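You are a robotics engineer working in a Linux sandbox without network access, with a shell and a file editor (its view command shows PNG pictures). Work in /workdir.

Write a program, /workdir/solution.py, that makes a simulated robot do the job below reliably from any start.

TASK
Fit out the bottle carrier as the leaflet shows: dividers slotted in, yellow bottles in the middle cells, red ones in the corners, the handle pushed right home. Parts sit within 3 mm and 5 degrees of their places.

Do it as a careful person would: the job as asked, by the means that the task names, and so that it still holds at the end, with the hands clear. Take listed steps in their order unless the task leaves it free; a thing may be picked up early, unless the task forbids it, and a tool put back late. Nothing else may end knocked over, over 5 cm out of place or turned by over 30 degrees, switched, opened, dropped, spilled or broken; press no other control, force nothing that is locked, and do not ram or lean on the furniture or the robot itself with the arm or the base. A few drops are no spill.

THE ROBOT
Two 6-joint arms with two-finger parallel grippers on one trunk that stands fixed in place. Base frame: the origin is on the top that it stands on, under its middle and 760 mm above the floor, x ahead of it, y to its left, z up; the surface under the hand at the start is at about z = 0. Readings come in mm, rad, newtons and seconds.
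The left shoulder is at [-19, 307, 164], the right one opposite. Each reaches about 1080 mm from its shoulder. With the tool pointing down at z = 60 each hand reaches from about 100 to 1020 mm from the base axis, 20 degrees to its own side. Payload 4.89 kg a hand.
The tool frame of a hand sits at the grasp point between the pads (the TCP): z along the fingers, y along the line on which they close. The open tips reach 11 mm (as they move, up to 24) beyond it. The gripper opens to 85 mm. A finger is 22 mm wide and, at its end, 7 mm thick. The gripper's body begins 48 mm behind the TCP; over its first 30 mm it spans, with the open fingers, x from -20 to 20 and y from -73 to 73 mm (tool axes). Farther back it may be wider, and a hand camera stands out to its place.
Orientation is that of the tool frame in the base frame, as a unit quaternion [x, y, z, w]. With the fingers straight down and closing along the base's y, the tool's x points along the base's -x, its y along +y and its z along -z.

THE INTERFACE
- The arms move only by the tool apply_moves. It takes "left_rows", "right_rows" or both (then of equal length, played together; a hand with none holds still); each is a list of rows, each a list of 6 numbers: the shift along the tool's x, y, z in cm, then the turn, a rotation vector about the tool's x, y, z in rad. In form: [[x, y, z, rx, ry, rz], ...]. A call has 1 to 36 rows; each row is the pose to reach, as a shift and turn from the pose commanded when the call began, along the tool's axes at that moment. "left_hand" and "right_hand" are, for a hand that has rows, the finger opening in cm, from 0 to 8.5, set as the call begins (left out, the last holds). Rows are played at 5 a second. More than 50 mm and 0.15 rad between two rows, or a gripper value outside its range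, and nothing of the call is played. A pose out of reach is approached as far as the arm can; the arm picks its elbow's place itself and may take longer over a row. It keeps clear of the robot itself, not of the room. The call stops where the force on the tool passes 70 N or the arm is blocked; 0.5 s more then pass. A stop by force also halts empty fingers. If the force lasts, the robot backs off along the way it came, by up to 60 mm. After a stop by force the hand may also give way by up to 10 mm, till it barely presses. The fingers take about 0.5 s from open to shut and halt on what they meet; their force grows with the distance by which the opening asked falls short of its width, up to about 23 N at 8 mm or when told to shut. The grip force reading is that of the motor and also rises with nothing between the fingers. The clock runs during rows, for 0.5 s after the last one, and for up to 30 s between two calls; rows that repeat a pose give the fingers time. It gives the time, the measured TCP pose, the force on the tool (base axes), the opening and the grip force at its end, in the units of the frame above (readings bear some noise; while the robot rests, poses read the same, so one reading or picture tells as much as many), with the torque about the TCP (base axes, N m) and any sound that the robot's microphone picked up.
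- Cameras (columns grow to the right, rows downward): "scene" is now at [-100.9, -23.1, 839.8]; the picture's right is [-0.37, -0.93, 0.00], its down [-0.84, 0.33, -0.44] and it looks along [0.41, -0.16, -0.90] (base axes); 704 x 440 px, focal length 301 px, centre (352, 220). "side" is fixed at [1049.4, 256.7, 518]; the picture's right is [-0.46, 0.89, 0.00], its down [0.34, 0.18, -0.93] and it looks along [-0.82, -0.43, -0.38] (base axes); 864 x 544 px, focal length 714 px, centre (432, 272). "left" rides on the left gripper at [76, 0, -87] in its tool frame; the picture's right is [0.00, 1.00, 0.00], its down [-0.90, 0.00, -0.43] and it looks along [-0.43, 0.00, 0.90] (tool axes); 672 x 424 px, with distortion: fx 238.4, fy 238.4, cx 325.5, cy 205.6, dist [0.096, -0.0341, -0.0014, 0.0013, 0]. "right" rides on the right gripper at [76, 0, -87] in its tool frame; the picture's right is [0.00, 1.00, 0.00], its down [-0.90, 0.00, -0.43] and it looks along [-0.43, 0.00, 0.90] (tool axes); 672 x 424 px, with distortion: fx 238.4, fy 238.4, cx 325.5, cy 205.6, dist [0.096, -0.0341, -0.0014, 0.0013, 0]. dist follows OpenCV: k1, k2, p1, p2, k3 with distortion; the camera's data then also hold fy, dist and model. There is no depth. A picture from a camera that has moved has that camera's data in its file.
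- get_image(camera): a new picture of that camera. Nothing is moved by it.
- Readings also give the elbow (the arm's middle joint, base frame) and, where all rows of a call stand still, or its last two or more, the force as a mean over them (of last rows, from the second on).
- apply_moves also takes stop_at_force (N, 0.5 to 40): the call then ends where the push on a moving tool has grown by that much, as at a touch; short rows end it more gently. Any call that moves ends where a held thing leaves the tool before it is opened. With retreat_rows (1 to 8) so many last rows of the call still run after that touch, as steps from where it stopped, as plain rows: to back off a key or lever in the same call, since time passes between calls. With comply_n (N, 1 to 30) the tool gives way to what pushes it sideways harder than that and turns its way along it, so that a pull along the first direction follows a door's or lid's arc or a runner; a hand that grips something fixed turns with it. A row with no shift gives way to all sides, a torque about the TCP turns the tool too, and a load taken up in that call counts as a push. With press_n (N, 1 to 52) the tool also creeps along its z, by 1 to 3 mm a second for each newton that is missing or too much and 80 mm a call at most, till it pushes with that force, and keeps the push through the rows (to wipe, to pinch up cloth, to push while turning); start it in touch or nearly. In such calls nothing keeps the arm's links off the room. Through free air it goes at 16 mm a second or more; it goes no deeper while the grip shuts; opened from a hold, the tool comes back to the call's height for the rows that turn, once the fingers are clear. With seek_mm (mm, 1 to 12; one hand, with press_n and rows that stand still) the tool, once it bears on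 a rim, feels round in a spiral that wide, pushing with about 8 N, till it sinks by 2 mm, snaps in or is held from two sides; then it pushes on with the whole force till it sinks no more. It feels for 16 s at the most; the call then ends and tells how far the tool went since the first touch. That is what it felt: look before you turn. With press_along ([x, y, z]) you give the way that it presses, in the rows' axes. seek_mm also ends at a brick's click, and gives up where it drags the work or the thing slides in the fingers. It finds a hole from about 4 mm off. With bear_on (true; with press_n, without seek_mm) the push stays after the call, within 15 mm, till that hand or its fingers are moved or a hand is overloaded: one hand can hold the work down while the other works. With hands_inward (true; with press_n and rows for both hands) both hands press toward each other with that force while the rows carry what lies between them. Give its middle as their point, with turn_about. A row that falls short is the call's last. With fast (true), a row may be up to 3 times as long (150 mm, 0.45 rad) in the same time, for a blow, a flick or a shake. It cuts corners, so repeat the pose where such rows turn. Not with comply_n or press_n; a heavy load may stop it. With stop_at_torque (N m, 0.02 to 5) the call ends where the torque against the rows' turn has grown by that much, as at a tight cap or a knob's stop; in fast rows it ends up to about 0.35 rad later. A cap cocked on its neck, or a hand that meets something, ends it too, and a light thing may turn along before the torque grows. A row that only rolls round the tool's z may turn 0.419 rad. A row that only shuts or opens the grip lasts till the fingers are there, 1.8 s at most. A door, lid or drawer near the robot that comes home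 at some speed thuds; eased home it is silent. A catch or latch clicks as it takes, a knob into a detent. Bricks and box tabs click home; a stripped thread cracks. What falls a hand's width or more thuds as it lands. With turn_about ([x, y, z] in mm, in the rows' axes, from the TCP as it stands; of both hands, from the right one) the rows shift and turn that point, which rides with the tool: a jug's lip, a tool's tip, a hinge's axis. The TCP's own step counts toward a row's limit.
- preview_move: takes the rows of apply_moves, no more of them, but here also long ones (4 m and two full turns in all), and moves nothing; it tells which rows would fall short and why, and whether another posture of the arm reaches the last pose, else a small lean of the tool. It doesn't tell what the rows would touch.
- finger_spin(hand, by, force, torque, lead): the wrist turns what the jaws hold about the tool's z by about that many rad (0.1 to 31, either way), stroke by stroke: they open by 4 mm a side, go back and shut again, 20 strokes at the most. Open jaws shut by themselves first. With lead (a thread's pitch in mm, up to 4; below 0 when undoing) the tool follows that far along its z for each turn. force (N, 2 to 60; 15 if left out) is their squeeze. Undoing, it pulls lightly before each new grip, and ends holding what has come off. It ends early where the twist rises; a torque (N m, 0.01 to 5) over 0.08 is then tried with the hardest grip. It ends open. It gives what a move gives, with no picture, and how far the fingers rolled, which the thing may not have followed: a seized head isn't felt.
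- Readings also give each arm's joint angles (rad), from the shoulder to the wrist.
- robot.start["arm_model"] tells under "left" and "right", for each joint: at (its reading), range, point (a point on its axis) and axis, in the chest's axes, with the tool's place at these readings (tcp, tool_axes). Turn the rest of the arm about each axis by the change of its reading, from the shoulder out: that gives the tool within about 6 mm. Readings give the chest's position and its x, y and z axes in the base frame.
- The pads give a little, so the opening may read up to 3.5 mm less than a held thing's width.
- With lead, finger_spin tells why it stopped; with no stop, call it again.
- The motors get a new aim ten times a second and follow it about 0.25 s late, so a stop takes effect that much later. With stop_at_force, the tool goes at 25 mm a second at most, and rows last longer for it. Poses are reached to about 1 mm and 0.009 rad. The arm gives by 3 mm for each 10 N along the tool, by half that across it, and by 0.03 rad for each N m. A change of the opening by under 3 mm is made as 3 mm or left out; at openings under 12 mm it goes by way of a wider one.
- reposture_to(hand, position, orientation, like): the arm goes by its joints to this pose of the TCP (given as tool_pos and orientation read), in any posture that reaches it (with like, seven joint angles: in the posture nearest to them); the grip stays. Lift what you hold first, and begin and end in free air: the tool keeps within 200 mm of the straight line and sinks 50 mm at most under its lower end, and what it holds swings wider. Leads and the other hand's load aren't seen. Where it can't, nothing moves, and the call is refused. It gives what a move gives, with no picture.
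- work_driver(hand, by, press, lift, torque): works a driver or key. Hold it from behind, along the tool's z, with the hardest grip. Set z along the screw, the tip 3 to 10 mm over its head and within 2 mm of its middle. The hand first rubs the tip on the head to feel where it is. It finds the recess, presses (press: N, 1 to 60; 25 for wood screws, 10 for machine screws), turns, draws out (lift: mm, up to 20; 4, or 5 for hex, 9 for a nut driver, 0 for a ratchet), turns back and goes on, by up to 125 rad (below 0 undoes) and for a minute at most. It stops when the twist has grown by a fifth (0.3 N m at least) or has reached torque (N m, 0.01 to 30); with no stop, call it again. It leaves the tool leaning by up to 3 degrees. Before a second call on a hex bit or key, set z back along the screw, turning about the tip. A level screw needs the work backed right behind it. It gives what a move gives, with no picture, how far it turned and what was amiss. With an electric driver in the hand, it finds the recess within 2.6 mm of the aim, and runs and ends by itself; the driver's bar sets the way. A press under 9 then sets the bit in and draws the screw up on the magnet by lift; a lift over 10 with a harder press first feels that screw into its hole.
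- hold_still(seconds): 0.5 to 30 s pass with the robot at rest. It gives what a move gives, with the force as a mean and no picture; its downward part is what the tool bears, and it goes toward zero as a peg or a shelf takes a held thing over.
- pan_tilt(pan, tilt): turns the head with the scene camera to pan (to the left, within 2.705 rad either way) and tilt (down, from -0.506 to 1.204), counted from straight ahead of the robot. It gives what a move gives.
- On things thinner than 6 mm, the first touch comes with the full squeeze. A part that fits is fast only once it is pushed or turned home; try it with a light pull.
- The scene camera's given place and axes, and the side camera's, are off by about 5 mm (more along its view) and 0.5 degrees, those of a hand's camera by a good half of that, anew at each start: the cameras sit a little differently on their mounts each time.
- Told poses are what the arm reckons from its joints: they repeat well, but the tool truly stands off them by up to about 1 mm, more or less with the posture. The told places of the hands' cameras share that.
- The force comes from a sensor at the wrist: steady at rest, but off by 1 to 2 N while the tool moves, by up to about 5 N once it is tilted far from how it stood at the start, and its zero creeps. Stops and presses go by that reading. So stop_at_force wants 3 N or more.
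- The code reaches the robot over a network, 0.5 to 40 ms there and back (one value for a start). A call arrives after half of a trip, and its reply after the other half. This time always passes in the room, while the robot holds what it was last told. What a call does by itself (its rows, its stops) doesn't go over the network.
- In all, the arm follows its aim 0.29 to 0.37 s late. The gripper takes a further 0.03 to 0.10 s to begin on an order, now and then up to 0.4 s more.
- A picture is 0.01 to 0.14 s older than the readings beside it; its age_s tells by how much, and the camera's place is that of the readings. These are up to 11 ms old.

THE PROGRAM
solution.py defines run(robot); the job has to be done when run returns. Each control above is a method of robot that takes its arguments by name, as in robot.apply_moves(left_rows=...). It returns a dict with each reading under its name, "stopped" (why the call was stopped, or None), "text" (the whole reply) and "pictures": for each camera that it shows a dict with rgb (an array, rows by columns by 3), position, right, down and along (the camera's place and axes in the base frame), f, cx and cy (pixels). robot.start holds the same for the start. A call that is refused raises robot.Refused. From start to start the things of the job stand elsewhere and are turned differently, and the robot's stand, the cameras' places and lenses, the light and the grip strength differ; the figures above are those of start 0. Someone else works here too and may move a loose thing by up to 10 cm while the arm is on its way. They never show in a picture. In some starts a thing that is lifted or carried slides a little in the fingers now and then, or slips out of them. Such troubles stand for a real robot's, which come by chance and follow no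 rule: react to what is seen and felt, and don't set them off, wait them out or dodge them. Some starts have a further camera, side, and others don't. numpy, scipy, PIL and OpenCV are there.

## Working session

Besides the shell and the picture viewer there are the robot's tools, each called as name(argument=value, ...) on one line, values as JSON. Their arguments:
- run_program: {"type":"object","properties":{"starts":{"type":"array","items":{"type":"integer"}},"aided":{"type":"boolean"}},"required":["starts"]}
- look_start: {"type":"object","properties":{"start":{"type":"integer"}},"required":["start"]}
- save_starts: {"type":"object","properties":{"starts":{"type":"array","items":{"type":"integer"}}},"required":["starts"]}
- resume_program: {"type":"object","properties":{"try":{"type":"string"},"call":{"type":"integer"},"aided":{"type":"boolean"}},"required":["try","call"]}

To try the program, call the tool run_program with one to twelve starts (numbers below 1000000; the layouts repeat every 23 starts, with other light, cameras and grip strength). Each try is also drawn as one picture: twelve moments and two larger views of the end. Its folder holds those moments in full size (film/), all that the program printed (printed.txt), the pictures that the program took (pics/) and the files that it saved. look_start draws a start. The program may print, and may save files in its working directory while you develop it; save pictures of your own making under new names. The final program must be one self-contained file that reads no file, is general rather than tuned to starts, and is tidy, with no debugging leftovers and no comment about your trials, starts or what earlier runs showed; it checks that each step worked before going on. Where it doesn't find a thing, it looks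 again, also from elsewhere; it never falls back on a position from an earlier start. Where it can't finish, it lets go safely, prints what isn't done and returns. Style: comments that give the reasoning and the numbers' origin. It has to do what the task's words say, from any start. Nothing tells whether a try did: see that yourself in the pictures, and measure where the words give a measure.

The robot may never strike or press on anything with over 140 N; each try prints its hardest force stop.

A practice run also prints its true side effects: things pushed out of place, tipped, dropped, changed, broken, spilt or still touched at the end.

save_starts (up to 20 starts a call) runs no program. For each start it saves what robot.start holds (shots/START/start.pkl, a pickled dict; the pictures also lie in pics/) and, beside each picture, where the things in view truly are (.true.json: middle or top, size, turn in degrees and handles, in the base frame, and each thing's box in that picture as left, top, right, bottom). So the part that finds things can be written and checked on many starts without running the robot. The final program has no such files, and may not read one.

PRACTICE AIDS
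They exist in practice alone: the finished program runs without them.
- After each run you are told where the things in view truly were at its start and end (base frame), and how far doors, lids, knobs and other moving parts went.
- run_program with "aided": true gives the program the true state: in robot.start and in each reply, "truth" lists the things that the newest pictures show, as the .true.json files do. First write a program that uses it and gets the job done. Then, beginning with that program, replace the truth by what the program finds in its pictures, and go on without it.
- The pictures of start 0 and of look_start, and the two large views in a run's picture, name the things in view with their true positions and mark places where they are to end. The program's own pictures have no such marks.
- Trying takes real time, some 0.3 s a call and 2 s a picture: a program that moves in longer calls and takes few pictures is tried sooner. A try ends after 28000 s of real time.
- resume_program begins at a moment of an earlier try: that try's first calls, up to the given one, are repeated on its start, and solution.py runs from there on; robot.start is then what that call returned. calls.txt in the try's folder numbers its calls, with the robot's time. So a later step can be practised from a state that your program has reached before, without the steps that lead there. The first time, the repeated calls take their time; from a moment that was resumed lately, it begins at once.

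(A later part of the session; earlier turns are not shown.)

```bash
cd /workdir; cat src/e_vision.py
```

```text
# ------------------------------------------------------------------ pictures


def nudge(step):
    """The pose of a small step: a shift in mm and a turn in degrees about x, y and z."""
    return pose(step[:3], rotation(np.radians(step[3:])))


CLEAR_EDGE = 0.04       # a change of 4 % a pixel is about three times what wood grain and noise give
BEARINGS = 12


def edge_votes(rgb):
    """For each of twelve bearings, how clearly (0 to 1) an edge runs that way at each pixel."""
    gx, gy = cv2.Sobel(rgb, -1, 1, 0, scale=1 / 8), cv2.Sobel(rgb, -1, 0, 1, scale=1 / 8)
    xx, xy, yy = (gx * gx).sum(2), (gx * gy).sum(2), (gy * gy).sum(2)
    # Relative to the local brightness, so that shade matters little; 40 keeps the grain of dark places down.
    power = (xx + yy) / (np.linalg.norm(cv2.blur(rgb, (7, 7)), axis=2) + 40) ** 2
    clear, doubled = power / (power + (2 * CLEAR_EDGE) ** 2), np.arctan2(-2 * xy, yy - xx)
    return np.array([clear * np.exp(6 * (np.cos(doubled - np.float32(2 * np.pi * k / BEARINGS)) - 1)) for k in range(BEARINGS)])


def soften(votes, blur):
    """Blurred, so that a coarse search does not step over an edge, and less their surroundings, so that clutter earns nothing."""
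    return np.array([cv2.GaussianBlur(layer, (0, 0), blur) - cv2.blur(layer, (21, 21)) for layer in votes])


def bearing_index(directions):
    return np.rint(np.arctan2(directions[..., 1], directions[..., 0]) * BEARINGS / np.pi).astype(int) % BEARINGS


class View:
    """One picture, with the camera's pose and the balls of the robot that may stand in its way."""

    def __init__(self, picture, correction, blockers):
        self.rgb = cv2.GaussianBlur(picture["rgb"].astype(np.float32), (0, 0), 0.6)
        axes = Rotation.from_matrix(np.array([picture["right"], picture["down"], picture["along"]]).T).as_matrix()
        self.told = pose(picture["position"], axes)
        self.pose = self.told @ correction
        self.focal = np.array([picture["f"], picture.get("fy", picture["f"])])
        self.centre = np.array([picture["cx"], picture["cy"]])
        self.distortion = picture.get("dist", np.zeros(5))
        self.blockers = blockers

    @cached_property
    def votes(self):
        """Edge votes for a coarse and for a fine search."""
        votes = edge_votes(self.rgb)
        return soften(votes, 2.0), soften(votes, 0.7)

    def pixels(self, points, camera=None):
        camera = self.pose if camera is None else camera
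        local = (points - camera[:3, 3]) @ camera[:3, :3]
        x, y = (local[..., k] / np.maximum(local[..., 2], 1e-3) for k in (0, 1))
        k1, k2, p1, p2, k3 = self.distortion
        r2 = np.minimum(x * x + y * y, 2.6)     # beyond the picture's corners the polynomial would fold back
        stretch = 1 + r2 * (k1 + r2 * (k2 + r2 * k3))
        x, y = np.clip(x, -9, 9), np.clip(y, -9, 9)
        bent = np.stack([x * stretch + 2 * p1 * x * y + p2 * (r2 + 2 * x * x), y * stretch + p1 * (r2 + 2 * y * y) + 2 * p2 * x * y], -1)
        return bent * self.focal + self.centre

    def framed(self, pixels, margin=3):
        return np.all((pixels > margin) & (pixels < np.array(self.rgb.shape[1::-1]) - 1 - margin), axis=-1)

    def sees(self, points, things):
        """Which points are in the picture and hidden neither by the robot nor by one of the things."""
        seen = self.framed(self.pixels(points))
        eye = self.pose[:3, 3]
        rays, balls = points[seen] - eye, self.blockers[:, :3] - eye
        reach = np.linalg.norm(rays, axis=1)[:, None]
        along = rays @ balls.T / reach
        blocked = (along > 0) & (along < reach) & ((balls ** 2).sum(1) - along ** 2 < self.blockers[:, 3] ** 2)
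        seen[seen] = ~blocked.any(1)
        for thing in things:
            back = inverse(thing.pose)
            for solid in OPAQUE[thing.kind]:
                # Shrunk a little, so that a body does not hide its own edges.
                seen[seen] = ~solid.hides(place(back, eye), place(back, points[seen]), -0.3)
        return seen

    def sample(self, pixels, image=None):
        image = self.rgb if image is None else image
        flat = pixels.reshape(len(pixels), -1, 2).astype(np.float32)
        return cv2.remap(image, flat, None, cv2.INTER_LINEAR, borderMode=cv2.BORDER_REPLICATE).reshape(*pixels.shape[:-1], *image.shape[2:])


# ------------------------------------------------------------------ outlines


def strokes(lines, spacing):
    """Points along straight lines, short of their ends, and the lines' directions there."""
    points, directions = [], []
    for a, b in np.array(lines, float):
        count = max(1, int(np.linalg.norm(b - a) / spacing))
        points.append(a + np.outer((np.arange(count) + 0.5) / count, b - a))
        directions.append(np.tile(unit(b - a), (count, 1)))
    return np.vstack(points), np.vstack(directions)


def chain(corners):
    return list(zip(corners, corners[1:]))


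def carrier_outline():
    # The boards' edges are bevelled, so the inner ones show 0.9 and 0.4 mm outside the inner faces.
    end_inner, half_inner = END_INNER + 0.9, HALF_INNER + 0.4
    lines = []
    for s in (-1, 1):
        lines += [((-END_INNER, s * v, WALL_TOP), (END_INNER, s * v, WALL_TOP)) for v in (half_inner, HALF_OUTER)]
        lines += chain([(-END_OUTER, s * HALF_OUTER, 0), (END_OUTER, s * HALF_OUTER, 0)])
        lines += chain([(s * END_OUTER, -HALF_OUTER, 0), (s * END_OUTER, HALF_OUTER, 0)])
        for u, shape in ((end_inner, END_SHAPE[1:4]), (END_OUTER, END_SHAPE[:4])):
            lines.append(((s * u, -14, END_TOP), (s * u, 14, END_TOP)))
            for t in (-1, 1):
                lines += chain([(s * u, t * v, z) for v, z in shape])
    return strokes(lines, 4.0)


def sheet_outline(kind, eye):
    height = SHEET_SIZE[kind][1]
    slot = (height - SLOT_DEPTH, height - CHAMFER) if kind == "long" else (CHAMFER, SLOT_DEPTH)
    along, across = [], []
    for leaf in leaves(kind):
        along += [(leaf[0], leaf[1]), (leaf[4], leaf[5])]
        for foot, brow in ((leaf[3], leaf[4]), (leaf[6], leaf[5])):     # the two chamfers at the leaf's top
            at_slot = abs(foot[0]) < 50
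            along.append([(foot[0], z) for z in (slot if at_slot else (CHAMFER, height - CHAMFER))])
            beyond = np.sign(foot[0] - brow[0]) * (eye[0] - foot[0])
            if at_slot and kind == "short":     # the web above its slot leaves a dark groove beside each leaf
                across += [brow, (foot[0], height)]
            elif beyond < height - eye[2]:      # the chamfer faces away from the eye
                across.append(brow)
            else:
                across += [foot, brow] if at_slot and beyond > 0 else [foot]
    # Seen edge-on, as in the hand, only the short edges across its top tell where a divider is along its length
    # and how it is pitched. The long ones are then thinned out, or their slight bias would outvote these.
    lengthwise = strokes([[(x, s * SHEET / 2, z) for x, z in line] for line in along for s in (-1, 1)], 25 if abs(eye[1]) < 8 else 4)
    crosswise = strokes([((x, -1.8, z), (x, 1.8, z)) for x, z in across], 0.6 if abs(eye[1]) < 8 else 1.2)
    return np.vstack([lengthwise[0], crosswise[0]]), np.vstack([lengthwise[1], crosswise[1]])


def turned_outline(shape, eye):
    """The silhouette of a turned shape with flat ends, and the rim of its top."""
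    out, bearing = np.hypot(*eye[:2]), np.arctan2(eye[1], eye[0])
    rings = np.array([(0, shape[0][1]), *shape, (0, shape[-1][1])], float)
    rise = np.diff(rings, axis=0)
    # A point of a band faces the eye where swing * cos(its angle from the eye's bearing) + level > 0.
    swing, level = rise[:, 1] * out, -rise[:, 1] * rings[:-1, 0] - rise[:, 0] * (eye[2] - rings[:-1, 1])
    lines = []
    for k, (radius, z) in enumerate(shape):
        angles = np.linspace(-np.pi, np.pi, int(2 * radius) + 1)
        facing = np.cos((angles[1:] + angles[:-1]) / 2)[:, None] * swing[k:k + 2] + level[k:k + 2] > 0
        arcs = chain([(radius * np.cos(bearing + a), radius * np.sin(bearing + a), z) for a in angles])
        lines += [arc for arc, (below, above) in zip(arcs, facing) if below != above or (above and k == len(shape) - 1)]
        if k and abs(level[k]) < swing[k]:
            for a in bearing + np.arccos(-level[k] / swing[k]) * np.array([-1, 1]):
                lines.append([(r * np.cos(a), r * np.sin(a), height) for r, height in shape[k - 1:k + 1]])
    return lines


CARRIER_OUTLINE = carrier_outline()


def outline(kind, eye):
    """Points on the edges that a thing may show to an eye (in its own frame), and the edges' directions."""
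    if kind == "carrier":
        return CARRIER_OUTLINE
    if kind in SHEET_SIZE:
        return sheet_outline(kind, eye)
    return strokes([line for shape in TURNED[kind] for line in turned_outline(shape, eye)], 4.0)


class Edges:
    """The edges of a thing as one view should show them."""

    def __init__(self, view, thing, others):
        points, directions = outline(thing.kind, place(inverse(thing.pose), view.pose[:3, 3]))
        world = place(thing.pose, points)
        at = view.pixels(world)
        run = view.pixels(place(thing.pose, points + directions)) - at
        # An edge that points at the camera has no direction in the picture.
        keep = np.linalg.norm(run, axis=1) * np.linalg.norm(world - view.pose[:3, 3], axis=1) > 0.25 * view.focal[0]
        keep[keep] = view.sees(world[keep], [thing, *others])
        self.view, self.points, self.at, self.along = view, points[keep], at[keep], unit(run[keep])
        self.across = self.along[:, ::-1] * (1, -1)

    def shifts(self, where, camera=None):
        """How far each edge point moves across its edge when thing and camera are at these poses."""
        return ((self.view.pixels(place(where, self.points), camera) - self.at) * self.across).sum(1)

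    def votes(self, poses, fine):
        """For each of many poses of the thing, the sum of the picture's votes along its edges."""
        table = self.view.votes[fine]
        pixels = self.view.pixels(self.points @ poses[:, :3, :3].transpose(0, 2, 1) + poses[:, None, :3, 3])
        columns, rows = np.moveaxis(np.rint(pixels).astype(int), -1, 0)
        return table[bearing_index(self.along), np.clip(rows, 0, table.shape[1] - 1), np.clip(columns, 0, table.shape[2] - 1)].sum(1)

    def nearest(self, spread):
        """For each point the offset of the clearest edge within about spread pixels, and that edge's weight from 0 to 1."""
        if not len(self.at):
            return np.zeros((2, 0))
        steps = np.arange(-5.5, 5.6, 0.5)
        grid = (self.at[:, None, None] + steps[:, None, None] * self.across[:, None, None]
                + np.array([-1.5, 0, 1.5])[:, None] * self.along[:, None, None])
        colours = self.view.sample(grid).mean(2)
        sharp = np.linalg.norm(colours[:, 2:] - colours[:, :-2], axis=2) / (np.linalg.norm(colours, axis=2).mean(1, keepdims=True) + 40)
        before, peak, after, offsets = sharp[:, :-2], sharp[:, 1:-1], sharp[:, 2:], steps[2:-2]
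        weight = np.where((peak > before) & (peak >= after), peak ** 2 / (peak ** 2 + CLEAR_EDGE ** 2), 0)
        best = (weight * np.exp(-0.5 * (offsets / spread) ** 2)).argmax(1)
        a, b, c, w = (values[np.arange(len(best)), best] for values in (before, peak, after, weight))
        return offsets[best] + 0.25 * (a - c) / np.minimum(a - 2 * b + c, -1e-9) * (w > 0), w


def slopes(function, count):
    """The derivatives of a function of so many numbers, at zero."""
    zero = function(np.zeros(count))
    return np.array([(function(0.05 * step) - zero) / 0.05 for step in np.eye(count)]).T


def robust_step(slope, offsets, weights, prior, scale):
    """The least-squares step that explains the offsets, with outliers set aside. prior = (value so far, spread)."""
    step = np.zeros(slope.shape[1])
    for narrow in (3, 2, 1.4, 1, 1):
        w = weights / (1 + ((offsets - slope @ step) / (narrow * scale)) ** 2) ** 2
        normal = slope.T @ (w[:, None] * slope) + np.diag(prior[1] ** -2.0)
        step = np.linalg.solve(normal, slope.T @ (w * offsets) - prior[0] / prior[1] ** 2)
    return step, normal


class Fit:
    """A thing's pose after fitting its outline to pictures. Of the count outline points in view, the share support lies on edges."""

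    def __init__(self, views, thing, others, ranges, pivot=None, search=True):
        """ranges: how far the thing may be off along and about each axis of the pivot frame (its own if None)."""
        self.views, self.thing, self.others = views, thing, [other for other in others if other is not thing]
        self.free, self.pivot = np.flatnonzero(ranges), thing.pose if pivot is None else pivot
        ranges = np.array(ranges, float)[self.free]
        self.pose, self.support, self.count, self.numbers = thing.pose, 0.0, 0, np.zeros(len(ranges))
        for spread in [None] * search + [2.5, 1.5, 1.2]:
            edges = [Edges(view, Thing(thing.kind, self.pose), self.others) for view in views]
            slope = slopes(lambda step: np.concatenate([e.shifts(self.moved(self.numbers + step)[0]) for e in edges]), len(ranges))
            self.count = len(slope)
            if self.count < 12:
                self.support = 0.0
                return
            if spread is None:
                step = self.search(edges, slope, ranges)
            else:
                offsets, weights = np.hstack([e.nearest(spread) for e in edges])
                step, normal = robust_step(slope, offsets, weights, (self.numbers, ranges / 3), 0.8)
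                self.support = float(np.mean(weights * (np.abs(offsets - slope @ step) < 0.8)))
            self.numbers = self.numbers + step
            self.pose = self.moved(self.numbers)[0]
        self.spread = np.sqrt(np.diag(np.linalg.inv(normal)))

    def moved(self, numbers):
        """The thing's pose for each row of numbers."""
        steps = np.zeros((len(np.atleast_2d(numbers)), 6))
        steps[:, self.free] = numbers
        poses = np.tile(np.eye(4), (len(steps), 1, 1))
        poses[:, :3, :3], poses[:, :3, 3] = Rotation.from_rotvec(steps[:, 3:], degrees=True).as_matrix(), steps[:, :3]
        return self.pivot @ poses @ (inverse(self.pivot) @ self.thing.pose)

    def search(self, edges, slope, ranges):
        """Of all steps within the ranges, the one that lays most of the outline on edges. Coarse to fine."""
        pixel = 1 / np.maximum(np.percentile(np.abs(slope), 90, axis=0), 1e-3)     # what shifts the outline by a pixel
        centres, extent = np.zeros((1, len(ranges))), ranges
        for fine, stride in enumerate((2.5, 1.0)):
            counts = np.maximum(2 * extent / (stride * pixel), 1)
            while counts.prod() * len(centres) > 4000:
                counts = np.maximum(0.9 * counts, 1)
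            counts = np.rint(counts).astype(int) | 1
            axes = [(np.arange(n) - n // 2) * 2 * r / n for n, r in zip(counts, extent)]
            steps = (centres[:, None] + np.stack(np.meshgrid(*axes), -1).reshape(-1, len(ranges))).reshape(-1, len(ranges))
            poses = self.moved(steps)
            centres = steps[np.argsort(-sum(e.votes(poses, fine) for e in edges))[:10]]
            extent = np.minimum(extent, 1.5 * extent / counts)
        return centres[0]


def calibrate(views, carrier, others):
    """The correction of a camera's told mount, and the carrier's pose, from views of the carrier from several sides."""
    # Each view is first fitted by itself, as the mount's error puts the carrier elsewhere in each.
    edges, others = [], [other for other in others if other is not carrier]
    for view in views:
        rough = Fit([view], carrier, others, (15, 15, 0, 0, 0, 5))
        fit = Fit([view], Thing("carrier", rough.pose), others, (4, 4, 7, 0.8, 0.8, 1.5), search=False)
        if fit.support > 0.35:
            edges.append(Edges(view, Thing("carrier", fit.pose), others))
    if len(edges) < 2:
        return None
    # The task gives the mounts' errors as about 3 mm and 0.3 degrees; the tool stands off its told place by up to 1 mm.
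    spreads = np.r_[3, 3, 4, 0.4, 0.4, 0.4, 20, 20, 5, [0.25] * 3 * len(edges)]
    numbers = np.zeros(len(spreads))

    def shifts(n):
        where = carrier.pose @ nudge([n[6], n[7], 0, 0, 0, n[8]])
        return np.concatenate([e.shifts(where, pose(off) @ e.view.told @ nudge(n[:6])) for e, off in zip(edges, n[9:].reshape(-1, 3))])

    offsets, weights = np.hstack([e.nearest(1.2) for e in edges])
    for scale in (8, 1.5, 0.7):
        slope = slopes(lambda step: shifts(numbers + step), len(numbers))
        numbers += robust_step(slope, offsets - shifts(numbers), weights / 4, (numbers, spreads), scale)[0]
    return nudge(numbers[:6]), carrier.pose @ nudge([numbers[6], numbers[7], 0, 0, 0, numbers[8]])
```

```bash
cd /workdir; cat src/f_finding.py src/g_scene.py; cat dev/tail.py dev/lib.py
```

```text
# ------------------------------------------------------------------ finding things on the table

GRID = 2.0
REACH_X, REACH_Y = np.arange(70, 560, GRID), np.arange(-690, 500, GRID)     # the table, as far as both arms work on it
ON_SIDE = turn(Y, 90)       # lays a turned part down, its z along x


def tints(rgb):
    """How far (0 to 1) each colour is that of the light wood, of a bottle's cap or filling, or of the green knob."""
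    r, g, b = np.moveaxis(rgb, -1, 0)
    warmth, hue = (r - b) / (r + 10), (g - b) / np.maximum(r - b, 1)     # hue: 0 for red, 0.55 for the wood, 0.7 for yellow

    def above(value, limit, width):
        return np.clip((value - limit) / width + 0.5, 0, 1)

    warm = above(warmth, 0.25, 0.15)
    return {"wood": warm * above(hue, 0.38, 0.15) * above(0.8, hue, 0.1),
            "red": warm * above(0.25, hue, 0.15),
            "yellow": warm * above(hue, 0.5, 0.15) * above(0.9, hue, 0.1),
            "green": above((g - np.maximum(r, b)) / (g + 10), 0.12, 0.15)}


def strip(start, end, half, y=0.0):
    return chain([(start, y - half), (end, y - half), (end, y + half), (start, y + half), (start, y - half)])


class Pattern:
    """What a resting thing shows from above, in a level plane at some height over its origin: edges, and coloured spots."""

    def __init__(self, kind, height, lines, spots, colours, repeat, attitude=np.eye(4)):
        self.kind, self.height, self.spots, self.colours, self.attitude = kind, height, np.array(spots, float), colours, attitude
        self.points, self.directions = strokes(lines, 8.0)
        self.yaws = np.arange(0, repeat, 3.0)       # after repeat degrees it looks the same


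def sheet_pattern(kind):
    length, height = SHEET_SIZE[kind]
    ends = [((x, -SHEET / 2), (x, SHEET / 2)) for x in (-length / 2, length / 2)]
    return Pattern(kind, height, strip(-length / 2, length / 2, SHEET / 2) + 2 * ends,
                   [(x * length, 0) for x in (-0.45, -0.3, -0.1, 0.1, 0.3, 0.45)], ["wood"], 180)


WALL_MIDDLE = (HALF_INNER + HALF_OUTER) / 2
PATTERNS = {
    "carrier": Pattern("carrier", WALL_TOP, [line for s in (-1, 1) for line in strip(-END_OUTER, END_OUTER, 4, s * WALL_MIDDLE)],
                       [(u, v) for u in (-98, -50, 0, 50, 98) for v in (-WALL_MIDDLE, WALL_MIDDLE)], ["wood"], 180),
    "long": sheet_pattern("long"),
    "short": sheet_pattern("short"),
    "handle": Pattern("handle", 0, strip(0, ROD_LENGTH, ROD_RADIUS) + strip(ROD_LENGTH, HANDLE_LENGTH, KNOB_RADIUS),
                      [(x, y) for x in (229, 236) for y in (-5, 5)], ["green"], 360, ON_SIDE),
    "bottle": Pattern("bottle", BOTTLE_HEIGHT, chain([CAP_RADIUS * np.array([np.cos(a), np.sin(a)]) for a in np.linspace(0, 2 * np.pi, 25)]),
                      [(0, 0), (9, 0), (0, 9), (-9, 0), (0, -9)], ["red", "yellow"], 1),
    "fallen bottle": Pattern("bottle", 0, strip(0, 90, BOTTLE_RADIUS)[::2] + 3 * strip(CAP_FOOT, BOTTLE_HEIGHT, CAP_RADIUS),
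                             [(8, 0), (75, 0), (95, 0), (157, -8), (157, 0), (157, 8)], ["red", "yellow"], 360, ON_SIDE),
}


def plan(views, z, things):
    """The views laid onto a level plane and averaged: edge votes and tints. Only what lies in the plane agrees in all."""
    points = np.stack([*np.meshgrid(REACH_X, REACH_Y), np.full((len(REACH_Y), len(REACH_X)), z)], -1)
    total, count = 0, 0
    for view in views:
        seen = view.sees(points[2::5, 2::5].reshape(-1, 3), things).reshape(points[2::5, 2::5].shape[:2])
        seen = cv2.resize(seen.astype(np.float32), points.shape[1::-1])
        rgb = view.sample(view.pixels(points))
        colours = tints(rgb)
        total, count = total + seen * np.array([*soften(edge_votes(rgb), 1.0), *colours.values()]), count + seen
    mean = total / (count + 0.3)
    return mean[:BEARINGS], dict(zip(colours, mean[BEARINGS:]))


def candidates(views, pattern, base, things):
    """The likeliest places for a pattern whose origin is at the height base, the best first."""
    votes, colours = plan(views, base + pattern.height, things)
    rim = int(HANDLE_LENGTH / GRID) + 5
    layers = np.pad(np.array([*votes, *(colours[name] for name in pattern.colours)]), ((0, 0), (rim, rim), (rim, rim)))
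    shape = votes.shape[1:]

    def mean(indices, points):
        total = np.zeros(shape, np.float32)
        for index, (x, y) in zip(indices, np.rint(points / GRID).astype(int) + rim):
            total += layers[index, y:y + shape[0], x:x + shape[1]]
        return total / len(points)

    scores = []
    for yaw in pattern.yaws:
        R = turn(Z, yaw)[:2, :2].T
        scores += [mean(bearing_index(pattern.directions @ R), pattern.points @ R) * mean([BEARINGS + k] * len(pattern.spots), pattern.spots @ R)
                   for k in range(len(pattern.colours))]
    best, which = np.max(scores, 0), np.argmax(scores, 0)
    rows, columns = np.nonzero((best == cv2.dilate(best, np.ones((13, 13), np.uint8))) & (best > 0.01))
    for row, column in sorted(zip(rows, columns), key=lambda at: -best[at]):
        yaw, colour = divmod(which[row, column], len(pattern.colours))
        where = shift(REACH_X[column], REACH_Y[row], base) @ turn(Z, pattern.yaws[yaw]) @ pattern.attitude
        yield best[row, column], Thing(pattern.kind, where, pattern.colours[colour] if pattern.kind == "bottle" else None)


def middle(thing):
    corners = np.vstack([solid.corners for solid in SOLIDS[thing.kind]])
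    return place(thing.pose, (corners.min(0) + corners.max(0)) / 2)


def overlaps(thing, others):
    """Whether a thing would be inside the carrier or run through one of the others."""
    if thing.kind == "carrier":
        return False
    balls = place_balls(thing.pose, PART_BALLS[thing.kind])
    inside = [np.all(np.abs(place(inverse(other.pose), balls[:, :3])[:, :2]) < (END_OUTER, HALF_OUTER), axis=1).any()
              for other in others if other.kind == "carrier"]
    return any(inside) or clearance(balls, others) < -4


def upright(thing):
    return angle_between(thing.pose[:3, 2], Z) < 10


def refit(views, thing, others, slack, search=True):
    """Fit a resting thing that may have been shifted by up to slack mm and turned a little."""
    spin = 0 if thing.kind == "bottle" and upright(thing) else 2 + slack / 3
    return Fit(views, thing, others, (slack, slack, 1.5, 0, 0, spin), pose(middle(thing)), search)
# ------------------------------------------------------------------ knowing where everything is

STOCK = {("long", None): 1, ("short", None): 2, ("bottle", "yellow"): 2, ("bottle", "red"): 4, ("handle", None): 1}
# The patterns to look for, and the heights at which their origins may rest: on a board, or on the table beside it.
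RESTS = [("bottle", BOARD_TOP), ("handle", CRADLE), ("long", BOARD_TOP), ("short", BOARD_TOP), ("bottle", 0.0),
         ("fallen bottle", BOTTLE_RADIUS), ("fallen bottle", BOARD_TOP + BOTTLE_RADIUS)]
# The share of its outline that has to lie on edges for a thing to count as seen. Glass shows less of it than wood.
PROOF = {"carrier": 0.5, "long": 0.5, "short": 0.5, "handle": 0.5, "bottle": 0.42}


class Mishap(Exception):
    """A step went wrong, and has to be begun again."""


def seen(fit):
    return fit.count >= 25 and fit.support >= PROOF[fit.thing.kind]


class Scene:
    """The cameras, and what they have shown so far."""

    def __init__(self, body):
        self.body, self.things = body, body.things
        self.things.append(Thing("mast", np.eye(4)))
        self.mounts = {camera: np.eye(4) for camera in (*HANDS, "scene")}   # corrections of the cameras' told places
        self.carrier = None
        self.seats = {}         # the parts that are in the carrier, with their poses in its frame

    def look(self, camera):
        picture = self.body.robot.get_image(camera=camera)["pictures"][camera]
        for hand, load in self.body.load.items():
            if load:
                load[0].pose = self.body.tool(hand) @ inverse(load[1])
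        balls = np.vstack([self.body.balls(hand) for hand in HANDS])
        housing = np.linalg.norm(balls[:, :3] - picture["position"], axis=1) < balls[:, 3] + 30
        return View(picture, self.mounts[camera], balls[~housing])

    def look_from(self, hand, poses):
        """Pictures from those of the tool poses that the hand can get to."""
        return [self.look(hand) for T in poses if not self.body.travel(hand, T)]

    def loose(self):
        held = [load[0] for load in self.body.load.values() if load]
        return [thing for thing in self.things if (thing.kind, thing.colour) in STOCK and thing not in self.seats and thing not in held]

    def missing(self, kind, colour):
        return STOCK[kind, colour] - sum((thing.kind, thing.colour) == (kind, colour) for thing in self.things)

    def move_carrier(self, where):
        # Its x points to the robot's right, the end at which the leaflet shows the handle going in.
        self.carrier.pose = where @ turn(Z, 180 * (where[1, 0] > 0))
        for part, seat in self.seats.items():
            part.pose = self.carrier.pose @ seat

    def discover(self, views, name, base, others, accept=lambda thing: True):
        """The best fit of a pattern in the views that does not overlap one of the others, or None."""
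        best, most = None, 0
        pattern = PATTERNS[name]
        hopefuls = ((score, thing) for score, thing in candidates(views, pattern, base, others) if accept(thing) and not overlaps(thing, others))
        for score, thing in islice(hopefuls, 5):
            fit = refit(views, thing, others, 8)
            if seen(fit) and score * fit.support > most:
                best, most = fit, score * fit.support
        return best

    def gather(self, views):
        """Add the parts that are still missing, as far as the views show them."""
        for name, base in RESTS:
            kind = PATTERNS[name].kind
            while any(self.missing(*sort) > 0 for sort in STOCK if sort[0] == kind):
                fit = self.discover(views, name, base, self.things, lambda thing: self.missing(thing.kind, thing.colour) > 0)
                if not fit:
                    break
                self.things.append(Thing(kind, fit.pose, fit.thing.colour))

    def look_down(self):
        """The head's picture of the table, with both arms out of its way."""
        for hand in HANDS:      # straight up first, as it may not yet be known what stands round them
            if self.body.aim[hand][2, 3] < 415:
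                self.body.go(hand, raised(self.body.aim[hand], 420))
        for hand in ("right", "left"):
            self.body.park(hand)
        self.body.now = self.body.robot.pan_tilt(pan=0.0, tilt=1.15)
        return self.look("scene")

    def lookouts(self, hand, wide):
        """Tool poses from which a hand's camera looks straight down (a lean of 25) on its own side of the carrier."""
        y = self.carrier.pose[1, 3] if self.carrier else 0
        spots = [(480, 0), (480, 200), (300, 330), (480, 400)] if wide else [(380, 180), (360, 300)]
        return [hand_down((x, y + SIDE[hand] * out, 340), 0, 25) for x, out in spots]

    def find_carrier(self, views):
        fit = self.discover(views, "carrier", 0.0, self.things[:1])
        if fit and not self.carrier:
            self.carrier = Thing("carrier", fit.pose)
            self.things.append(self.carrier)
        if fit:
            self.move_carrier(fit.pose)
        return bool(fit)

    def calibrate(self, hand):
        """Turning the hand over the carrier tells the camera's true mount from the carrier's true place."""
        views = []
        for yaws in ((0, 90, -90), (45, -45)):
            views += self.look_from(hand, [hand_down(self.carrier.pose[:3, 3] + 290 * Z, SIDE[hand] * yaw, 10) for yaw in yaws])
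            result = calibrate(views, self.carrier, self.things)
            if result:
                self.mounts[hand] = result[0]
                self.move_carrier(result[1])
                for view in views:
                    view.pose = view.told @ result[0]
                return views
            self.find_carrier(views[-1:])
        raise Stuck(f"the {hand} camera did not show the carrier clearly")

    def survey(self, first=False):
        """Find the carrier and all loose parts afresh: with the head, then with the hands, from more places if need be."""
        head = self.look_down()
        if not self.carrier or not seen(refit([head], self.carrier, self.things, 15)):
            if not self.find_carrier([head]) and not self.find_carrier(self.look_from("left", self.lookouts("left", True))):
                raise Stuck("the carrier was not found")
        if first:
            self.gather([head])     # roughly, so that the arms keep clear of the bottles meanwhile
        views = []
        for hand in ("right", "left"):
            views += self.calibrate(hand) if first else []
            views += self.look_from(hand, self.lookouts(hand, False))
        # The head's camera is about 10 mm off at the table; the carrier, which the hands have measured, sets it right.
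        fit = refit([head], self.carrier, self.things, 15)
        if seen(fit):
            head.pose = self.carrier.pose @ inverse(fit.pose) @ head.pose
        for hand in (None, "left", "right"):
            views += self.look_from(hand, self.lookouts(hand, True)) if hand else [head]
            for thing in self.loose():
                self.things.remove(thing)
            self.gather(views)
            if not any(self.missing(*sort) for sort in STOCK):
                break

    def follow(self, view, thing):
        """Check a resting thing against a picture, and find it again if it has been moved. Tells if it was seen."""
        fit = refit([view], thing, self.things, 8)
        if not seen(fit) and fit.count >= 25:
            others = [other for other in self.things if other is not thing and not (thing is self.carrier and other in self.seats)]
            rests = [("carrier", 0.0)] if thing is self.carrier else [rest for rest in RESTS if PATTERNS[rest[0]].kind == thing.kind]

            def near(new):      # someone may move a thing by 100 mm
                return new.colour == thing.colour and np.linalg.norm(middle(new) - middle(thing)) < 150

            fits = [self.discover([view], name, base, others, near) for name, base in rests]
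            fit = max([fit, *filter(None, fits)], key=lambda some: some.support + 0.15 * (some is fit))
        if seen(fit) and thing is self.carrier:
            self.move_carrier(fit.pose)
        elif seen(fit):
            thing.pose = fit.pose
        return seen(fit)

    def review(self, hand, part):
        """Look at a part that is about to be taken, and at what stands round it. Tells if the part was seen."""
        view = self.look(hand)
        for thing in [self.carrier, *self.loose()]:
            if thing is not part and np.linalg.norm((middle(thing) - middle(part))[:2]) < 200:
                self.follow(view, thing)
        return self.follow(view, part)
# ---- development logging only
import pickle as _pk, sys as _sys, time as _tm, traceback as _tb
_L=open('log.txt','w'); _S={'n':0,'truth':None}
def _log(*a): print(*a,file=_L,flush=True)
def _r(v,n=1): return np.round(np.asarray(v,float),n).tolist()
def _stack():
    f=_sys._getframe(2); out=[]
    while f and f.f_code.co_name!='run':
        n=f.f_code.co_name
        if n not in('play','follow','go','move','<listcomp>','_look','step','put_in','wrapped','look_from') or (n=='follow' and 'view' in f.f_locals): out.append(n)
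        f=f.f_back
    return '<'.join(out[:3])
class _Logged:
    def __init__(s,robot): s.r=robot; s.start=robot.start; s.Refused=robot.Refused
    def __getattr__(s,k): return getattr(s.r,k)
    def apply_moves(s,**a):
        n=s.r.apply_moves(**a); h='left' if 'left_rows' in a else 'right'
        extra=[l for l in n['text'].split('\n') if not l.startswith(('left_','right_','chest','head','t:','left joints','right joints','truth'))]
        ex=' '.join(extra).replace('the force on the tool changed by as much as was asked; the commanded pose now lies on the row\'s line, as far along as the tool got','TOUCH')
        _log(f"  {h[0]} t{n['t']} n{len(a[h+'_rows'])} f{a.get('stop_at_force','')} p{n[h+'_tool_pos']} F{n[h+'_force']} M{n[h+'_torque']} w{n[h+'_width']} {_stack()}",ex[:200])
        return n
    def get_image(s,camera):
        r=s.r.get_image(camera=camera); _S['pic']=dict(r['pictures'][camera]); _S['truth']=r.get('truth'); return r
_NAMES={'long':'long divider','short':'short divider','handle':'carrier handle','carrier':'bottle carrier'}
def _err(th):
    ts=[t for t in _S['truth'] or [] if t['name']==(_NAMES.get(th.kind) or f'small {th.colour} bottle')]
    if not ts: return ''
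    t=min(ts,key=lambda t:np.linalg.norm(middle(th)-t['centre']))
    out=f"ERR{_r(middle(th)-t['centre'])} tilt {t['tilt']}/{angle_between(th.pose[:3,2],Z):.1f}"
    if th.kind in('carrier','long','short'): out+=f" dyaw {(heading(th.pose[:3,0])-t['yaw']+90)%180-90:.1f}"
    return out
_look0=Scene.look
def _look(self,camera):
    v=_look0(self,camera); p=_S['pic']; _S['n']+=1; b=self.body; tag=_stack()
    p.update(truth=_S['truth'],camera=camera,mount=self.mounts[camera],now={k:x for k,x in b.now.items() if k not in('pictures','truth','arm_model')},
             things=[(t.kind,t.pose,t.colour,t in self.seats) for t in self.things],load={h:(self.things.index(l[0]),l[1]) for h,l in b.load.items() if l})
    nm=f"{_S['n']:03d}_{tag.split('<')[0]}"; _pk.dump(p,open(nm+'.pkl','wb')); _log('PIC',nm,camera,tag,'cpu %.0f'%_tm.process_time()); return v
Scene.look=_look
_fit0=Fit.__init__
def _fit(self,views,thing,*a,**k):
    _fit0(self,views,thing,*a,**k); tag=_stack()
    if 'discover' not in tag and 'calibrate' not in tag:
        _log(f"      fit {thing.kind} s{self.support:.2f} n{self.count} {_r(self.numbers)} sd{_r(getattr(self,'spread',0),2)} {_err(Thing(thing.kind,self.pose,thing.colour))} {tag.split('<')[0]}")
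Fit.__init__=_fit
def _wrap(owner,nm,after):
    f=getattr(owner,nm) if owner else globals()[nm]
    def wrapped(*a,**k):
        r=f(*a,**k); after(r,*a,**k); return r
    setattr(owner,nm,wrapped) if owner else globals().__setitem__(nm,wrapped)
def _after_survey(r,self,**k):
    for t in self.things[1:]: _log('   KNOWN',t.kind,t.colour,_r(middle(t)),'seated' if t in self.seats else '')
_wrap(Scene,'survey',_after_survey)
_wrap(Scene,'discover',lambda r,self,views,nm,*a,**k:_log('      discover',nm,len(views),r and (round(r.support,2),r.count,_r(middle(Thing(r.thing.kind,r.pose))))))
_wrap(None,'choose',lambda r,body,hands,part,*a,**k:_log('CHOSE',part.kind,_r(middle(part),0),round(r[0],1),r[1] and (r[1].hand,_r(r[1].hold[:3,3],0),'lean',_r(angle_between((part.pose@r[1].hold)[:3,2],-Z),0)),'cpu %.0f'%_tm.process_time()))
_wrap(Job,'in_place',lambda r,self,*a:_log('IN_PLACE',r))
_step0=Job.step
def _step(self,*a):
    _log('=== STEP',a[:2],_r(a[2][:3,3])); return _step0(self,*a)
Job.step=_step
_print=print
def print(*a,**k):
    _print(*a,**k)
    if 'file' not in k: _log('>>>',*a)
_run=run
def run(robot):
    try: _run(_Logged(robot))
    except Exception: print(_tb.format_exc())
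import glob,pickle,sys,os,time
sys.path.insert(0,'/workdir/dev')
for _f in sorted(glob.glob('/workdir/src/[a-z]_*.py')): exec(compile(open(_f).read(),_f,'exec'))
_d=pickle.load(open('/workdir/shots/12/start.pkl','rb'))
ARMS={h:Arm(h,_d['arm_model'][h],np.array(_d['chest position'])) for h in HANDS}
def load(f): return pickle.load(open(f,'rb'))
def toolof(p,h): n=p['now']; return pose(n[h+'_tool_pos'],Rotation.from_quat(n[h+'_orientation']).as_matrix())
def blockers(p):
    n=p['now']; cam=np.array(p['position'])
    b=np.vstack([x for h in HANDS for x in (*ARMS[h].links(np.delete(n[h+'_joint angles'],2)),place_balls(toolof(p,h),gripper_balls(n[h+'_width'])))])
    return b[np.linalg.norm(b[:,:3]-cam,axis=1)>b[:,3]+30]
def view(f,corr=np.eye(4)):
    p=load(f) if isinstance(f,str) else f; v=View(p,corr,blockers(p)); v.p=p; v.name=f if isinstance(f,str) else ''; return v
NAMES={'long':'long divider','short':'short divider','handle':'carrier handle','carrier':'bottle carrier'}
def true_pose(kind,t):
    c=np.array(t['centre'])
    if kind=='carrier': return pose((*c[:2],0))@turn(Z,t['yaw'])
    if kind in('long','short'): return pose(c)@turn(Z,t['yaw'])@shift(0,0,-t['size'][2]/2)
    if kind=='bottle': return pose((*c[:2],t['foot_top_z'][0]))
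    return pose(c)@turn(Z,t['yaw']+90)@shift(-121)@turn(Y,90)
def true_things(truth):
    out=[]
    for t in truth:
        kind=next((k for k,v in NAMES.items() if v==t['name']),'bottle' if 'small' in t['name'] else None)
        if kind: th=Thing(kind,true_pose(kind,t),t['name'].split()[1] if kind=='bottle' else None); th.t=t; out.append(th)
    return out
def draw(v,items,scale=2,crop=None,gain=1.3,label=''):
    im=np.clip(cv2.resize(v.p['rgb'][:,:,::-1],None,fx=scale,fy=scale,interpolation=cv2.INTER_CUBIC)*float(gain),0,255).astype(np.uint8)
    for th,others in items:
        e=Edges(v,th,others)
        if not len(e.at): continue
        o,w=e.nearest(1.2)
        for a,oo,ww in zip(e.at,o,w):
            c=(0,255,0) if abs(oo)<.8 and ww>.4 else (0,0,255) if ww>.4 else (255,128,0)
            cv2.circle(im,tuple(np.rint(((a+.5)*scale-.5)*16).astype(int)),16,c,-1,cv2.LINE_AA,4)
    if crop: im=im[int(crop[1]*scale):int(crop[3]*scale),int(crop[0]*scale):int(crop[2]*scale)].copy()
    cv2.putText(im,label or os.path.basename(v.name),(8,22),0,.6,(0,255,255),2); return im
def sheet(ims,cols,out='/workdir/dev/m.png'):
    H=max(i.shape[0] for i in ims);W=max(i.shape[1] for i in ims)
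    ims=[cv2.copyMakeBorder(i,0,H-i.shape[0],0,W-i.shape[1],0) for i in ims]
    while len(ims)%cols: ims.append(np.zeros_like(ims[0]))
    cv2.imwrite(out,np.vstack([np.hstack(ims[i:i+cols]) for i in range(0,len(ims),cols)]))
np.set_printoptions(precision=2,suppress=True,linewidth=170)
@lru_cache(None)
def cal(run):
    out={}
    for h,tag in(('right','r'),('left','l')):
        V=[view(f) for f in sorted(glob.glob(f'/workdir/runs/{run}/*cal{tag}.pkl'))]
        oth=[t for t in true_things(V[0].p['truth']) if t.kind!='carrier']
        y={'0':-117,'2':-117,'7':-117,'8':-17}[run.split('start')[1]]
        out[h],out['C']=calibrate(V,Thing('carrier',pose((228,y-4,0))@turn(Z,-88)),oth)
    out['scene']=np.eye(4); return out
def cview(run,i):
    f=glob.glob(f'/workdir/runs/{run}/{i:03d}_*pkl')[0] if isinstance(i,int) else i; p=load(f); v=view(p,cal(run)[p['camera']]); v.name=f; return v
def lview(run,i):
    f=glob.glob(f'/workdir/runs/{run}/{i:03d}_*pkl')[0]; p=load(f); v=view(p,p['mount']); v.name=f
    v.things=[Thing(k,T,c) for k,T,c,s in p['things']]; v.carrier=next((t for t in v.things if t.kind=='carrier'),None)
    v.held=next((v.things[i] for i,G in p['load'].values()),None); return v
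def raw(v,scale=2,crop=None,gain=1.3): return draw(v,[],scale,crop,gain)
```

```bash
cd /workdir; grep -n "STEP" runs/015_start0/log.txt; awk '/=== STEP \(.short/{c++} c==1' runs/015_start0/log.txt | cut -c1-230 | sed -n 1,95p
```

```text
67:=== STEP ('long', None) [0.0, 0.0, 8.0]
111:=== STEP ('short', None) [33.0, 0.0, 8.0]
=== STEP ('short', None) [33.0, 0.0, 8.0]
CHOSE short [269.0, 84.0, 60.0] 5.4 ('left', [25.0, 0.0, 97.0], 'lean', 25.0) cpu 25
CHOSE short [270.0, 174.0, 61.0] 5.4 ('left', [25.0, 0.0, 97.0], 'lean', 25.0) cpu 25
  l t152.1 n12 f p[295.1, 83.5, 267.5] F[0.0, -0.2, 0.1] M[0.03, 0.01, -0.02] w34.7 travel<take<fetch 
PIC 022_review left review<take<fetch cpu 25
      fit handle s0.90 n150 [-0.3, -0.1, 0.0, 0.0] sd[0.19, 0.4, 0.48, 0.11] ERR[-0.6, -0.4, -0.2] tilt 90/90.0 refit
      fit short s0.74 n160 [-1.1, 0.2, -0.1, -0.0] sd[0.19, 0.21, 0.46, 0.26] ERR[0.2, 0.7, 0.6] tilt 0/0.0 dyaw -0.3 refit
      fit short s0.97 n44 [-0.5, 0.5, 0.0, 0.4] sd[0.2, 0.42, 0.47, 0.63] ERR[-0.1, 0.7, 0.1] tilt 0/0.0 dyaw -0.3 refit
  l t157.7 n9 f8.0 p[294.5, 84.5, 166.0] F[0.0, 0.7, 1.0] M[-0.07, -0.04, 0.06] w34.7 take<fetch<_step 
PIC 023_review left review<take<fetch cpu 25
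      fit handle s0.86 n148 [0.1, -1.0, -0.0, 0.1] sd[0.21, 0.31, 0.47, 0.08] ERR[-0.5, -1.4, -0.2] tilt 90/90.0 refit
      fit short s0.79 n155 [-0.1, -0.1, -0.1, 0.1] sd[0.13, 0.19, 0.37, 0.17] ERR[0.2, 0.6, 0.5] tilt 0/0.0 dyaw -0.2 refit
      fit short s0.97 n48 [-0.1, -0.2, 0.1, -0.0] sd[0.14, 0.22, 0.39, 0.29] ERR[-0.2, 0.5, 0.2] tilt 0/0.0 dyaw -0.3 refit
  l t161.5 n8 f8.0 p[293.7, 84.9, 111.2] F[-0.5, 0.2, 0.6] M[0.01, -0.08, 0.03] w34.7 take<fetch<_step 
  l t163.1 n4 f p[293.7, 84.9, 111.3] F[-0.6, -0.1, 1.2] M[0.02, -0.13, 0.0] w5.9 grip<shut<take 
  l t165.1 n7 f p[293.5, 83.8, 151.4] F[-0.7, 0.2, -0.3] M[-0.01, -0.1, 0.0] w5.9 lift<fetch<_step 
  l t167.7 n10 f p[293.4, 84.5, 334.9] F[0.2, -0.1, -0.2] M[0.03, 0.01, -0.02] w5.9 lift<fetch<_step 
  l t171.7 n17 f p[249.8, -155.8, 334.1] F[0.1, 0.5, -0.1] M[-0.06, -0.02, 0.03] w5.9 travel<carry<arrive 
PIC 024_sight left sight<arrive<fetch cpu 25
      fit short s0.86 n46 [-0.2, 0.0, 0.1, 0.0, 0.1, 0.0] sd[0.2, 0.16, 0.28, 0.16, 0.35, 0.12] ERR[0.5, 0.4, -0.0] tilt 0/0.1 dyaw -0.0 measure_load
      fit short s0.86 n46 [-0.1, 0.0, 0.0, 0.0, 0.1, 0.0] sd[0.2, 0.16, 0.28, 0.16, 0.34, 0.12] ERR[0.5, 0.4, -0.0] tilt 0/0.1 dyaw -0.0 measure_load
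      fit carrier s0.86 n406 [-0.6, 0.5, 0.1, 0.1] sd[0.1, 0.12, 0.22, 0.08] ERR[0.1, 1.2, -0.6] tilt 0/0.0 dyaw 0.1 refit
  l t179.0 n10 f8.0 p[249.4, -155.1, 189.4] F[-0.2, -0.3, 0.5] M[0.05, -0.09, -0.01] w5.9 advance<fetch<_step 
PIC 025_sight left sight<advance<fetch cpu 25
      fit short s0.87 n44 [-0.0, 0.2, 0.3, -0.0, -0.2, 0.0] sd[0.19, 0.2, 0.25, 0.16, 0.32, 0.13] ERR[0.2, 0.3, -0.0] tilt 0/0.2 dyaw -0.0 measure_load
      fit short s0.87 n44 [-0.0, 0.2, 0.3, -0.0, -0.2, 0.0] sd[0.19, 0.2, 0.25, 0.16, 0.32, 0.13] ERR[0.2, 0.3, -0.0] tilt 0/0.2 dyaw -0.0 measure_load
      fit carrier s0.84 n359 [0.1, 0.5, 0.5, -0.0] sd[0.05, 0.1, 0.1, 0.03] ERR[0.2, 1.7, -0.1] tilt 0/0.0 dyaw 0.1 refit
  l t181.8 n10 f8.0 p[250.6, -149.4, 189.8] F[-0.1, -0.4, 0.4] M[0.07, -0.06, -0.03] w5.9 advance<fetch<_step 
PIC 026_sight left sight<advance<fetch cpu 26
      fit short s0.85 n46 [0.1, -0.1, -0.1, 0.0, -0.1, -0.0] sd[0.19, 0.18, 0.26, 0.16, 0.33, 0.13] ERR[-0.1, 0.9, -0.6] tilt 0/0.4 dyaw -0.1 measure_load
      fit short s0.85 n46 [0.0, -0.1, -0.1, 0.0, -0.1, -0.0] sd[0.19, 0.18, 0.26, 0.16, 0.33, 0.13] ERR[-0.1, 0.9, -0.6] tilt 0/0.4 dyaw -0.1 measure_load
      fit carrier s0.84 n379 [-0.1, -0.2, 0.1, -0.0] sd[0.05, 0.1, 0.11, 0.03] ERR[0.1, 1.5, 0.0] tilt 0/0.0 dyaw 0.1 refit
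  l t184.1 n7 f8.0 p[250.2, -149.7, 175.2] F[-0.5, 0.4, 0.0] M[-0.09, -0.09, 0.02] w5.9 advance<fetch<_step stopped in row 6 (left hand): TOUCH
  l t185.6 n4 f20 p[249.9, -149.4, 190.7] F[0.0, 0.5, -0.3] M[-0.05, -0.01, 0.01] w5.9 advance<fetch<_step 
PIC 027_sight left sight<advance<fetch cpu 26
      fit short s0.57 n46 [0.9, -0.1, -0.6, 0.0, 0.7, -0.0] sd[0.22, 0.18, 0.25, 0.16, 0.38, 0.12] ERR[0.7, 0.9, -1.3] tilt 4/0.9 dyaw -0.2 measure_load
      fit short s0.84 n46 [-1.0, -0.1, -0.8, 0.0, 4.0, -0.0] sd[0.17, 0.16, 0.25, 0.16, 0.31, 0.12] ERR[0.0, 0.8, -0.5] tilt 4/4.1 dyaw -0.1 measure_load
      fit carrier s0.85 n383 [-3.1, 0.2, -0.1, -0.0] sd[0.05, 0.1, 0.11, 0.03] ERR[0.0, 0.7, -0.1] tilt 0/0.0 dyaw 0.1 refit
  l t188.1 n8 f8.0 p[245.3, -148.9, 176.9] F[0.2, -0.2, 0.8] M[-0.04, -0.02, -0.01] w5.9 advance<fetch<_step stopped in row 7 (left hand): TOUCH
  l t189.6 n4 f20 p[245.4, -149.1, 189.9] F[-0.2, 0.1, 0.0] M[0.0, -0.06, -0.01] w5.9 advance<fetch<_step 
PIC 028_sight left sight<advance<fetch cpu 26
      fit short s0.64 n46 [0.5, -0.0, -0.0, 0.0, 0.7, -0.0] sd[0.21, 0.17, 0.25, 0.16, 0.39, 0.12] ERR[1.3, 0.6, -1.7] tilt 4/0.6 dyaw 0.3 measure_load
      fit short s0.76 n46 [-1.0, -0.0, -0.6, 0.0, 3.7, -0.0] sd[0.17, 0.16, 0.25, 0.16, 0.31, 0.12] ERR[0.6, 0.6, -0.6] tilt 4/3.5 dyaw 0.3 measure_load
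      fit carrier s0.85 n392 [-2.7, 0.2, -0.0, 0.0] sd[0.05, 0.1, 0.1, 0.03] ERR[0.3, 0.9, -0.1] tilt 0/0.0 dyaw 0.1 refit
  l t192.2 n7 f11 p[242.6, -149.6, 163.8] F[3.6, -0.1, 5.3] M[-0.04, 0.05, -0.03] w5.9 advance<fetch<_step 
  l t195.4 n5 f18 p[240.0, -149.8, 107.1] F[-4.8, 0.8, 16.3] M[-0.01, 0.19, -0.01] w5.9 push<_step 
  l t197.4 n4 f p[239.9, -149.9, 107.1] F[-0.1, 0.3, 0.6] M[-0.02, -0.04, 0.04] w16.1 grip<release<_step 
  l t199.2 n6 f p[240.6, -149.1, 150.8] F[0.1, 0.4, -0.1] M[-0.05, 0.02, 0.02] w16.1 rise<_step 
  l t201.0 n6 f p[239.7, -149.9, 265.6] F[0.2, 0.1, 0.0] M[0.0, 0.03, 0.01] w16.1 rise<_step 
  l t204.1 n12 f p[219.4, -149.2, 266.3] F[0.5, -0.1, 0.7] M[0.01, 0.07, 0.02] w0.0 travel<press_down<in_place 
  l t208.8 n7 f12 p[219.6, -149.9, 176.6] F[0.6, -0.3, 1.9] M[0.05, -0.02, 0.02] w0.0 press_down<in_place<_step stopped in row 4 (left hand): TOUCH
  l t210.2 n5 f30 p[220.1, -149.4, 176.0] F[0.7, 0.8, 3.2] M[-0.09, 0.02, 0.03] w0.0 press_down<in_place<_step stopped in row 2 (left hand): TOUCH
  l t211.8 n5 f p[219.5, -148.6, 206.1] F[-0.4, -0.1, 0.3] M[0.03, -0.06, 0.01] w0.0 rise<press_down<in_place 
  l t213.4 n5 f p[219.3, -148.4, 267.6] F[-0.3, 0.4, 0.1] M[-0.05, -0.05, 0.01] w0.0 rise<press_down<in_place 
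IN_PLACE False
>>> The short divider: it is not in its place. Looking again.
  l t215.4 n7 f p[219.9, -149.0, 420.0] F[-0.3, 0.0, 0.5] M[-0.01, -0.05, 0.01] w0.0 look_down<survey<_step 
  l t219.4 n17 f p[402.1, 285.6, 729.3] F[0.3, 0.2, 1.5] M[-0.03, 0.2, 0.05] w0.0 travel<park<look_down 
PIC 029_look_down scene look_down<survey<_step cpu 26
      fit carrier s0.00 n0 [0.0, 0.0, 0.0, 0.0] sd0.0  refit
      discover carrier 1 None
  l t224.7 n17 f p[479.4, -116.1, 339.0] F[0.1, 0.7, 1.1] M[-0.06, -0.04, 0.05] w0.0 travel<survey<_step 
PIC 030_survey left survey<_step cpu 26
  l t226.9 n8 f p[480.6, 84.4, 339.5] F[-0.5, -0.1, 1.0] M[0.03, -0.12, 0.0] w0.0 travel<survey<_step 
PIC 031_survey left survey<_step cpu 26
  l t229.3 n9 f p[299.8, 214.1, 339.7] F[-0.2, 0.0, 0.8] M[0.04, -0.08, -0.01] w0.0 travel<survey<_step 
PIC 032_survey left survey<_step cpu 26
  l t231.6 n8 f p[480.4, 284.1, 339.0] F[-0.5, 0.2, 0.9] M[-0.03, -0.11, 0.02] w0.0 travel<survey<_step 
PIC 033_survey left survey<_step cpu 27
      discover carrier 4 (0.79, 1347, [211.5, -117.2, 109.5])
  l t236.3 n15 f p[401.0, 286.5, 730.0] F[0.4, -0.6, 1.1] M[0.01, 0.17, 0.14] w0.0 travel<park<travel 
  r t240.0 n15 f p[380.5, -296.8, 339.7] F[0.7, 0.5, -0.1] M[-0.07, 0.08, 0.02] w85.2 travel<survey<_step 
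PIC 034_survey right survey<_step cpu 28
  r t241.8 n6 f p[359.9, -417.1, 339.8] F[0.3, 1.7, -1.3] M[-0.24, 0.12, 0.1] w85.2 travel<survey<_step 
PIC 035_survey right survey<_step cpu 28
  r t245.4 n15 f p[398.9, -286.2, 729.6] F[-1.6, -0.6, 2.1] M[0.04, 0.27, 0.04] w85.2 travel<park<travel 
  l t249.0 n15 f p[379.7, 62.5, 340.1] F[-0.2, 1.0, 0.5] M[-0.09, -0.04, 0.07] w0.0 travel<survey<_step 
PIC 036_survey left survey<_step cpu 28
  l t250.8 n6 f p[360.3, 182.4, 339.8] F[0.0, 0.0, 0.6] M[0.03, -0.03, 0.01] w0.0 travel<survey<_step 
PIC 037_survey left survey<_step cpu 28
      fit carrier s0.00 n0 [0.0, 0.0, 0.0, 0.0] sd0.0 ERR[0.5, -0.2, -0.5] tilt 0/0.0 dyaw -0.4 refit
      discover bottle 5 (0.69, 359, [210.0, -504.1, 95.8])
      discover bottle 5 (0.7, 426, [223.4, -299.2, 95.6])
      discover bottle 5 (0.77, 367, [223.4, -387.1, 95.7])
      discover bottle 5 (0.68, 487, [317.2, -297.1, 95.7])
      discover bottle 5 (0.73, 291, [317.8, -387.2, 96.2])
      discover bottle 5 (0.69, 274, [317.6, -475.3, 96.0])
      discover handle 5 (0.76, 364, [166.0, 163.8, 31.0])
      discover short 5 (0.84, 359, [269.8, 174.8, 60.4])
      discover short 5 None
  l t260.0 n11 f p[479.9, -117.6, 339.0] F[0.1, 1.0, 0.6] M[-0.09, -0.02, 0.07] w0.0 travel<survey<_step 
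PIC 038_survey left survey<_step cpu 34
  l t262.4 n8 f p[479.9, 82.5, 340.2] F[-0.2, -0.4, 0.4] M[0.07, -0.02, -0.02] w0.0 travel<survey<_step 
PIC 039_survey left survey<_step cpu 34
  l t264.8 n9 f p[300.0, 213.0, 340.0] F[0.1, 0.3, 0.7] M[-0.02, -0.03, 0.02] w0.0 travel<survey<_step 
```

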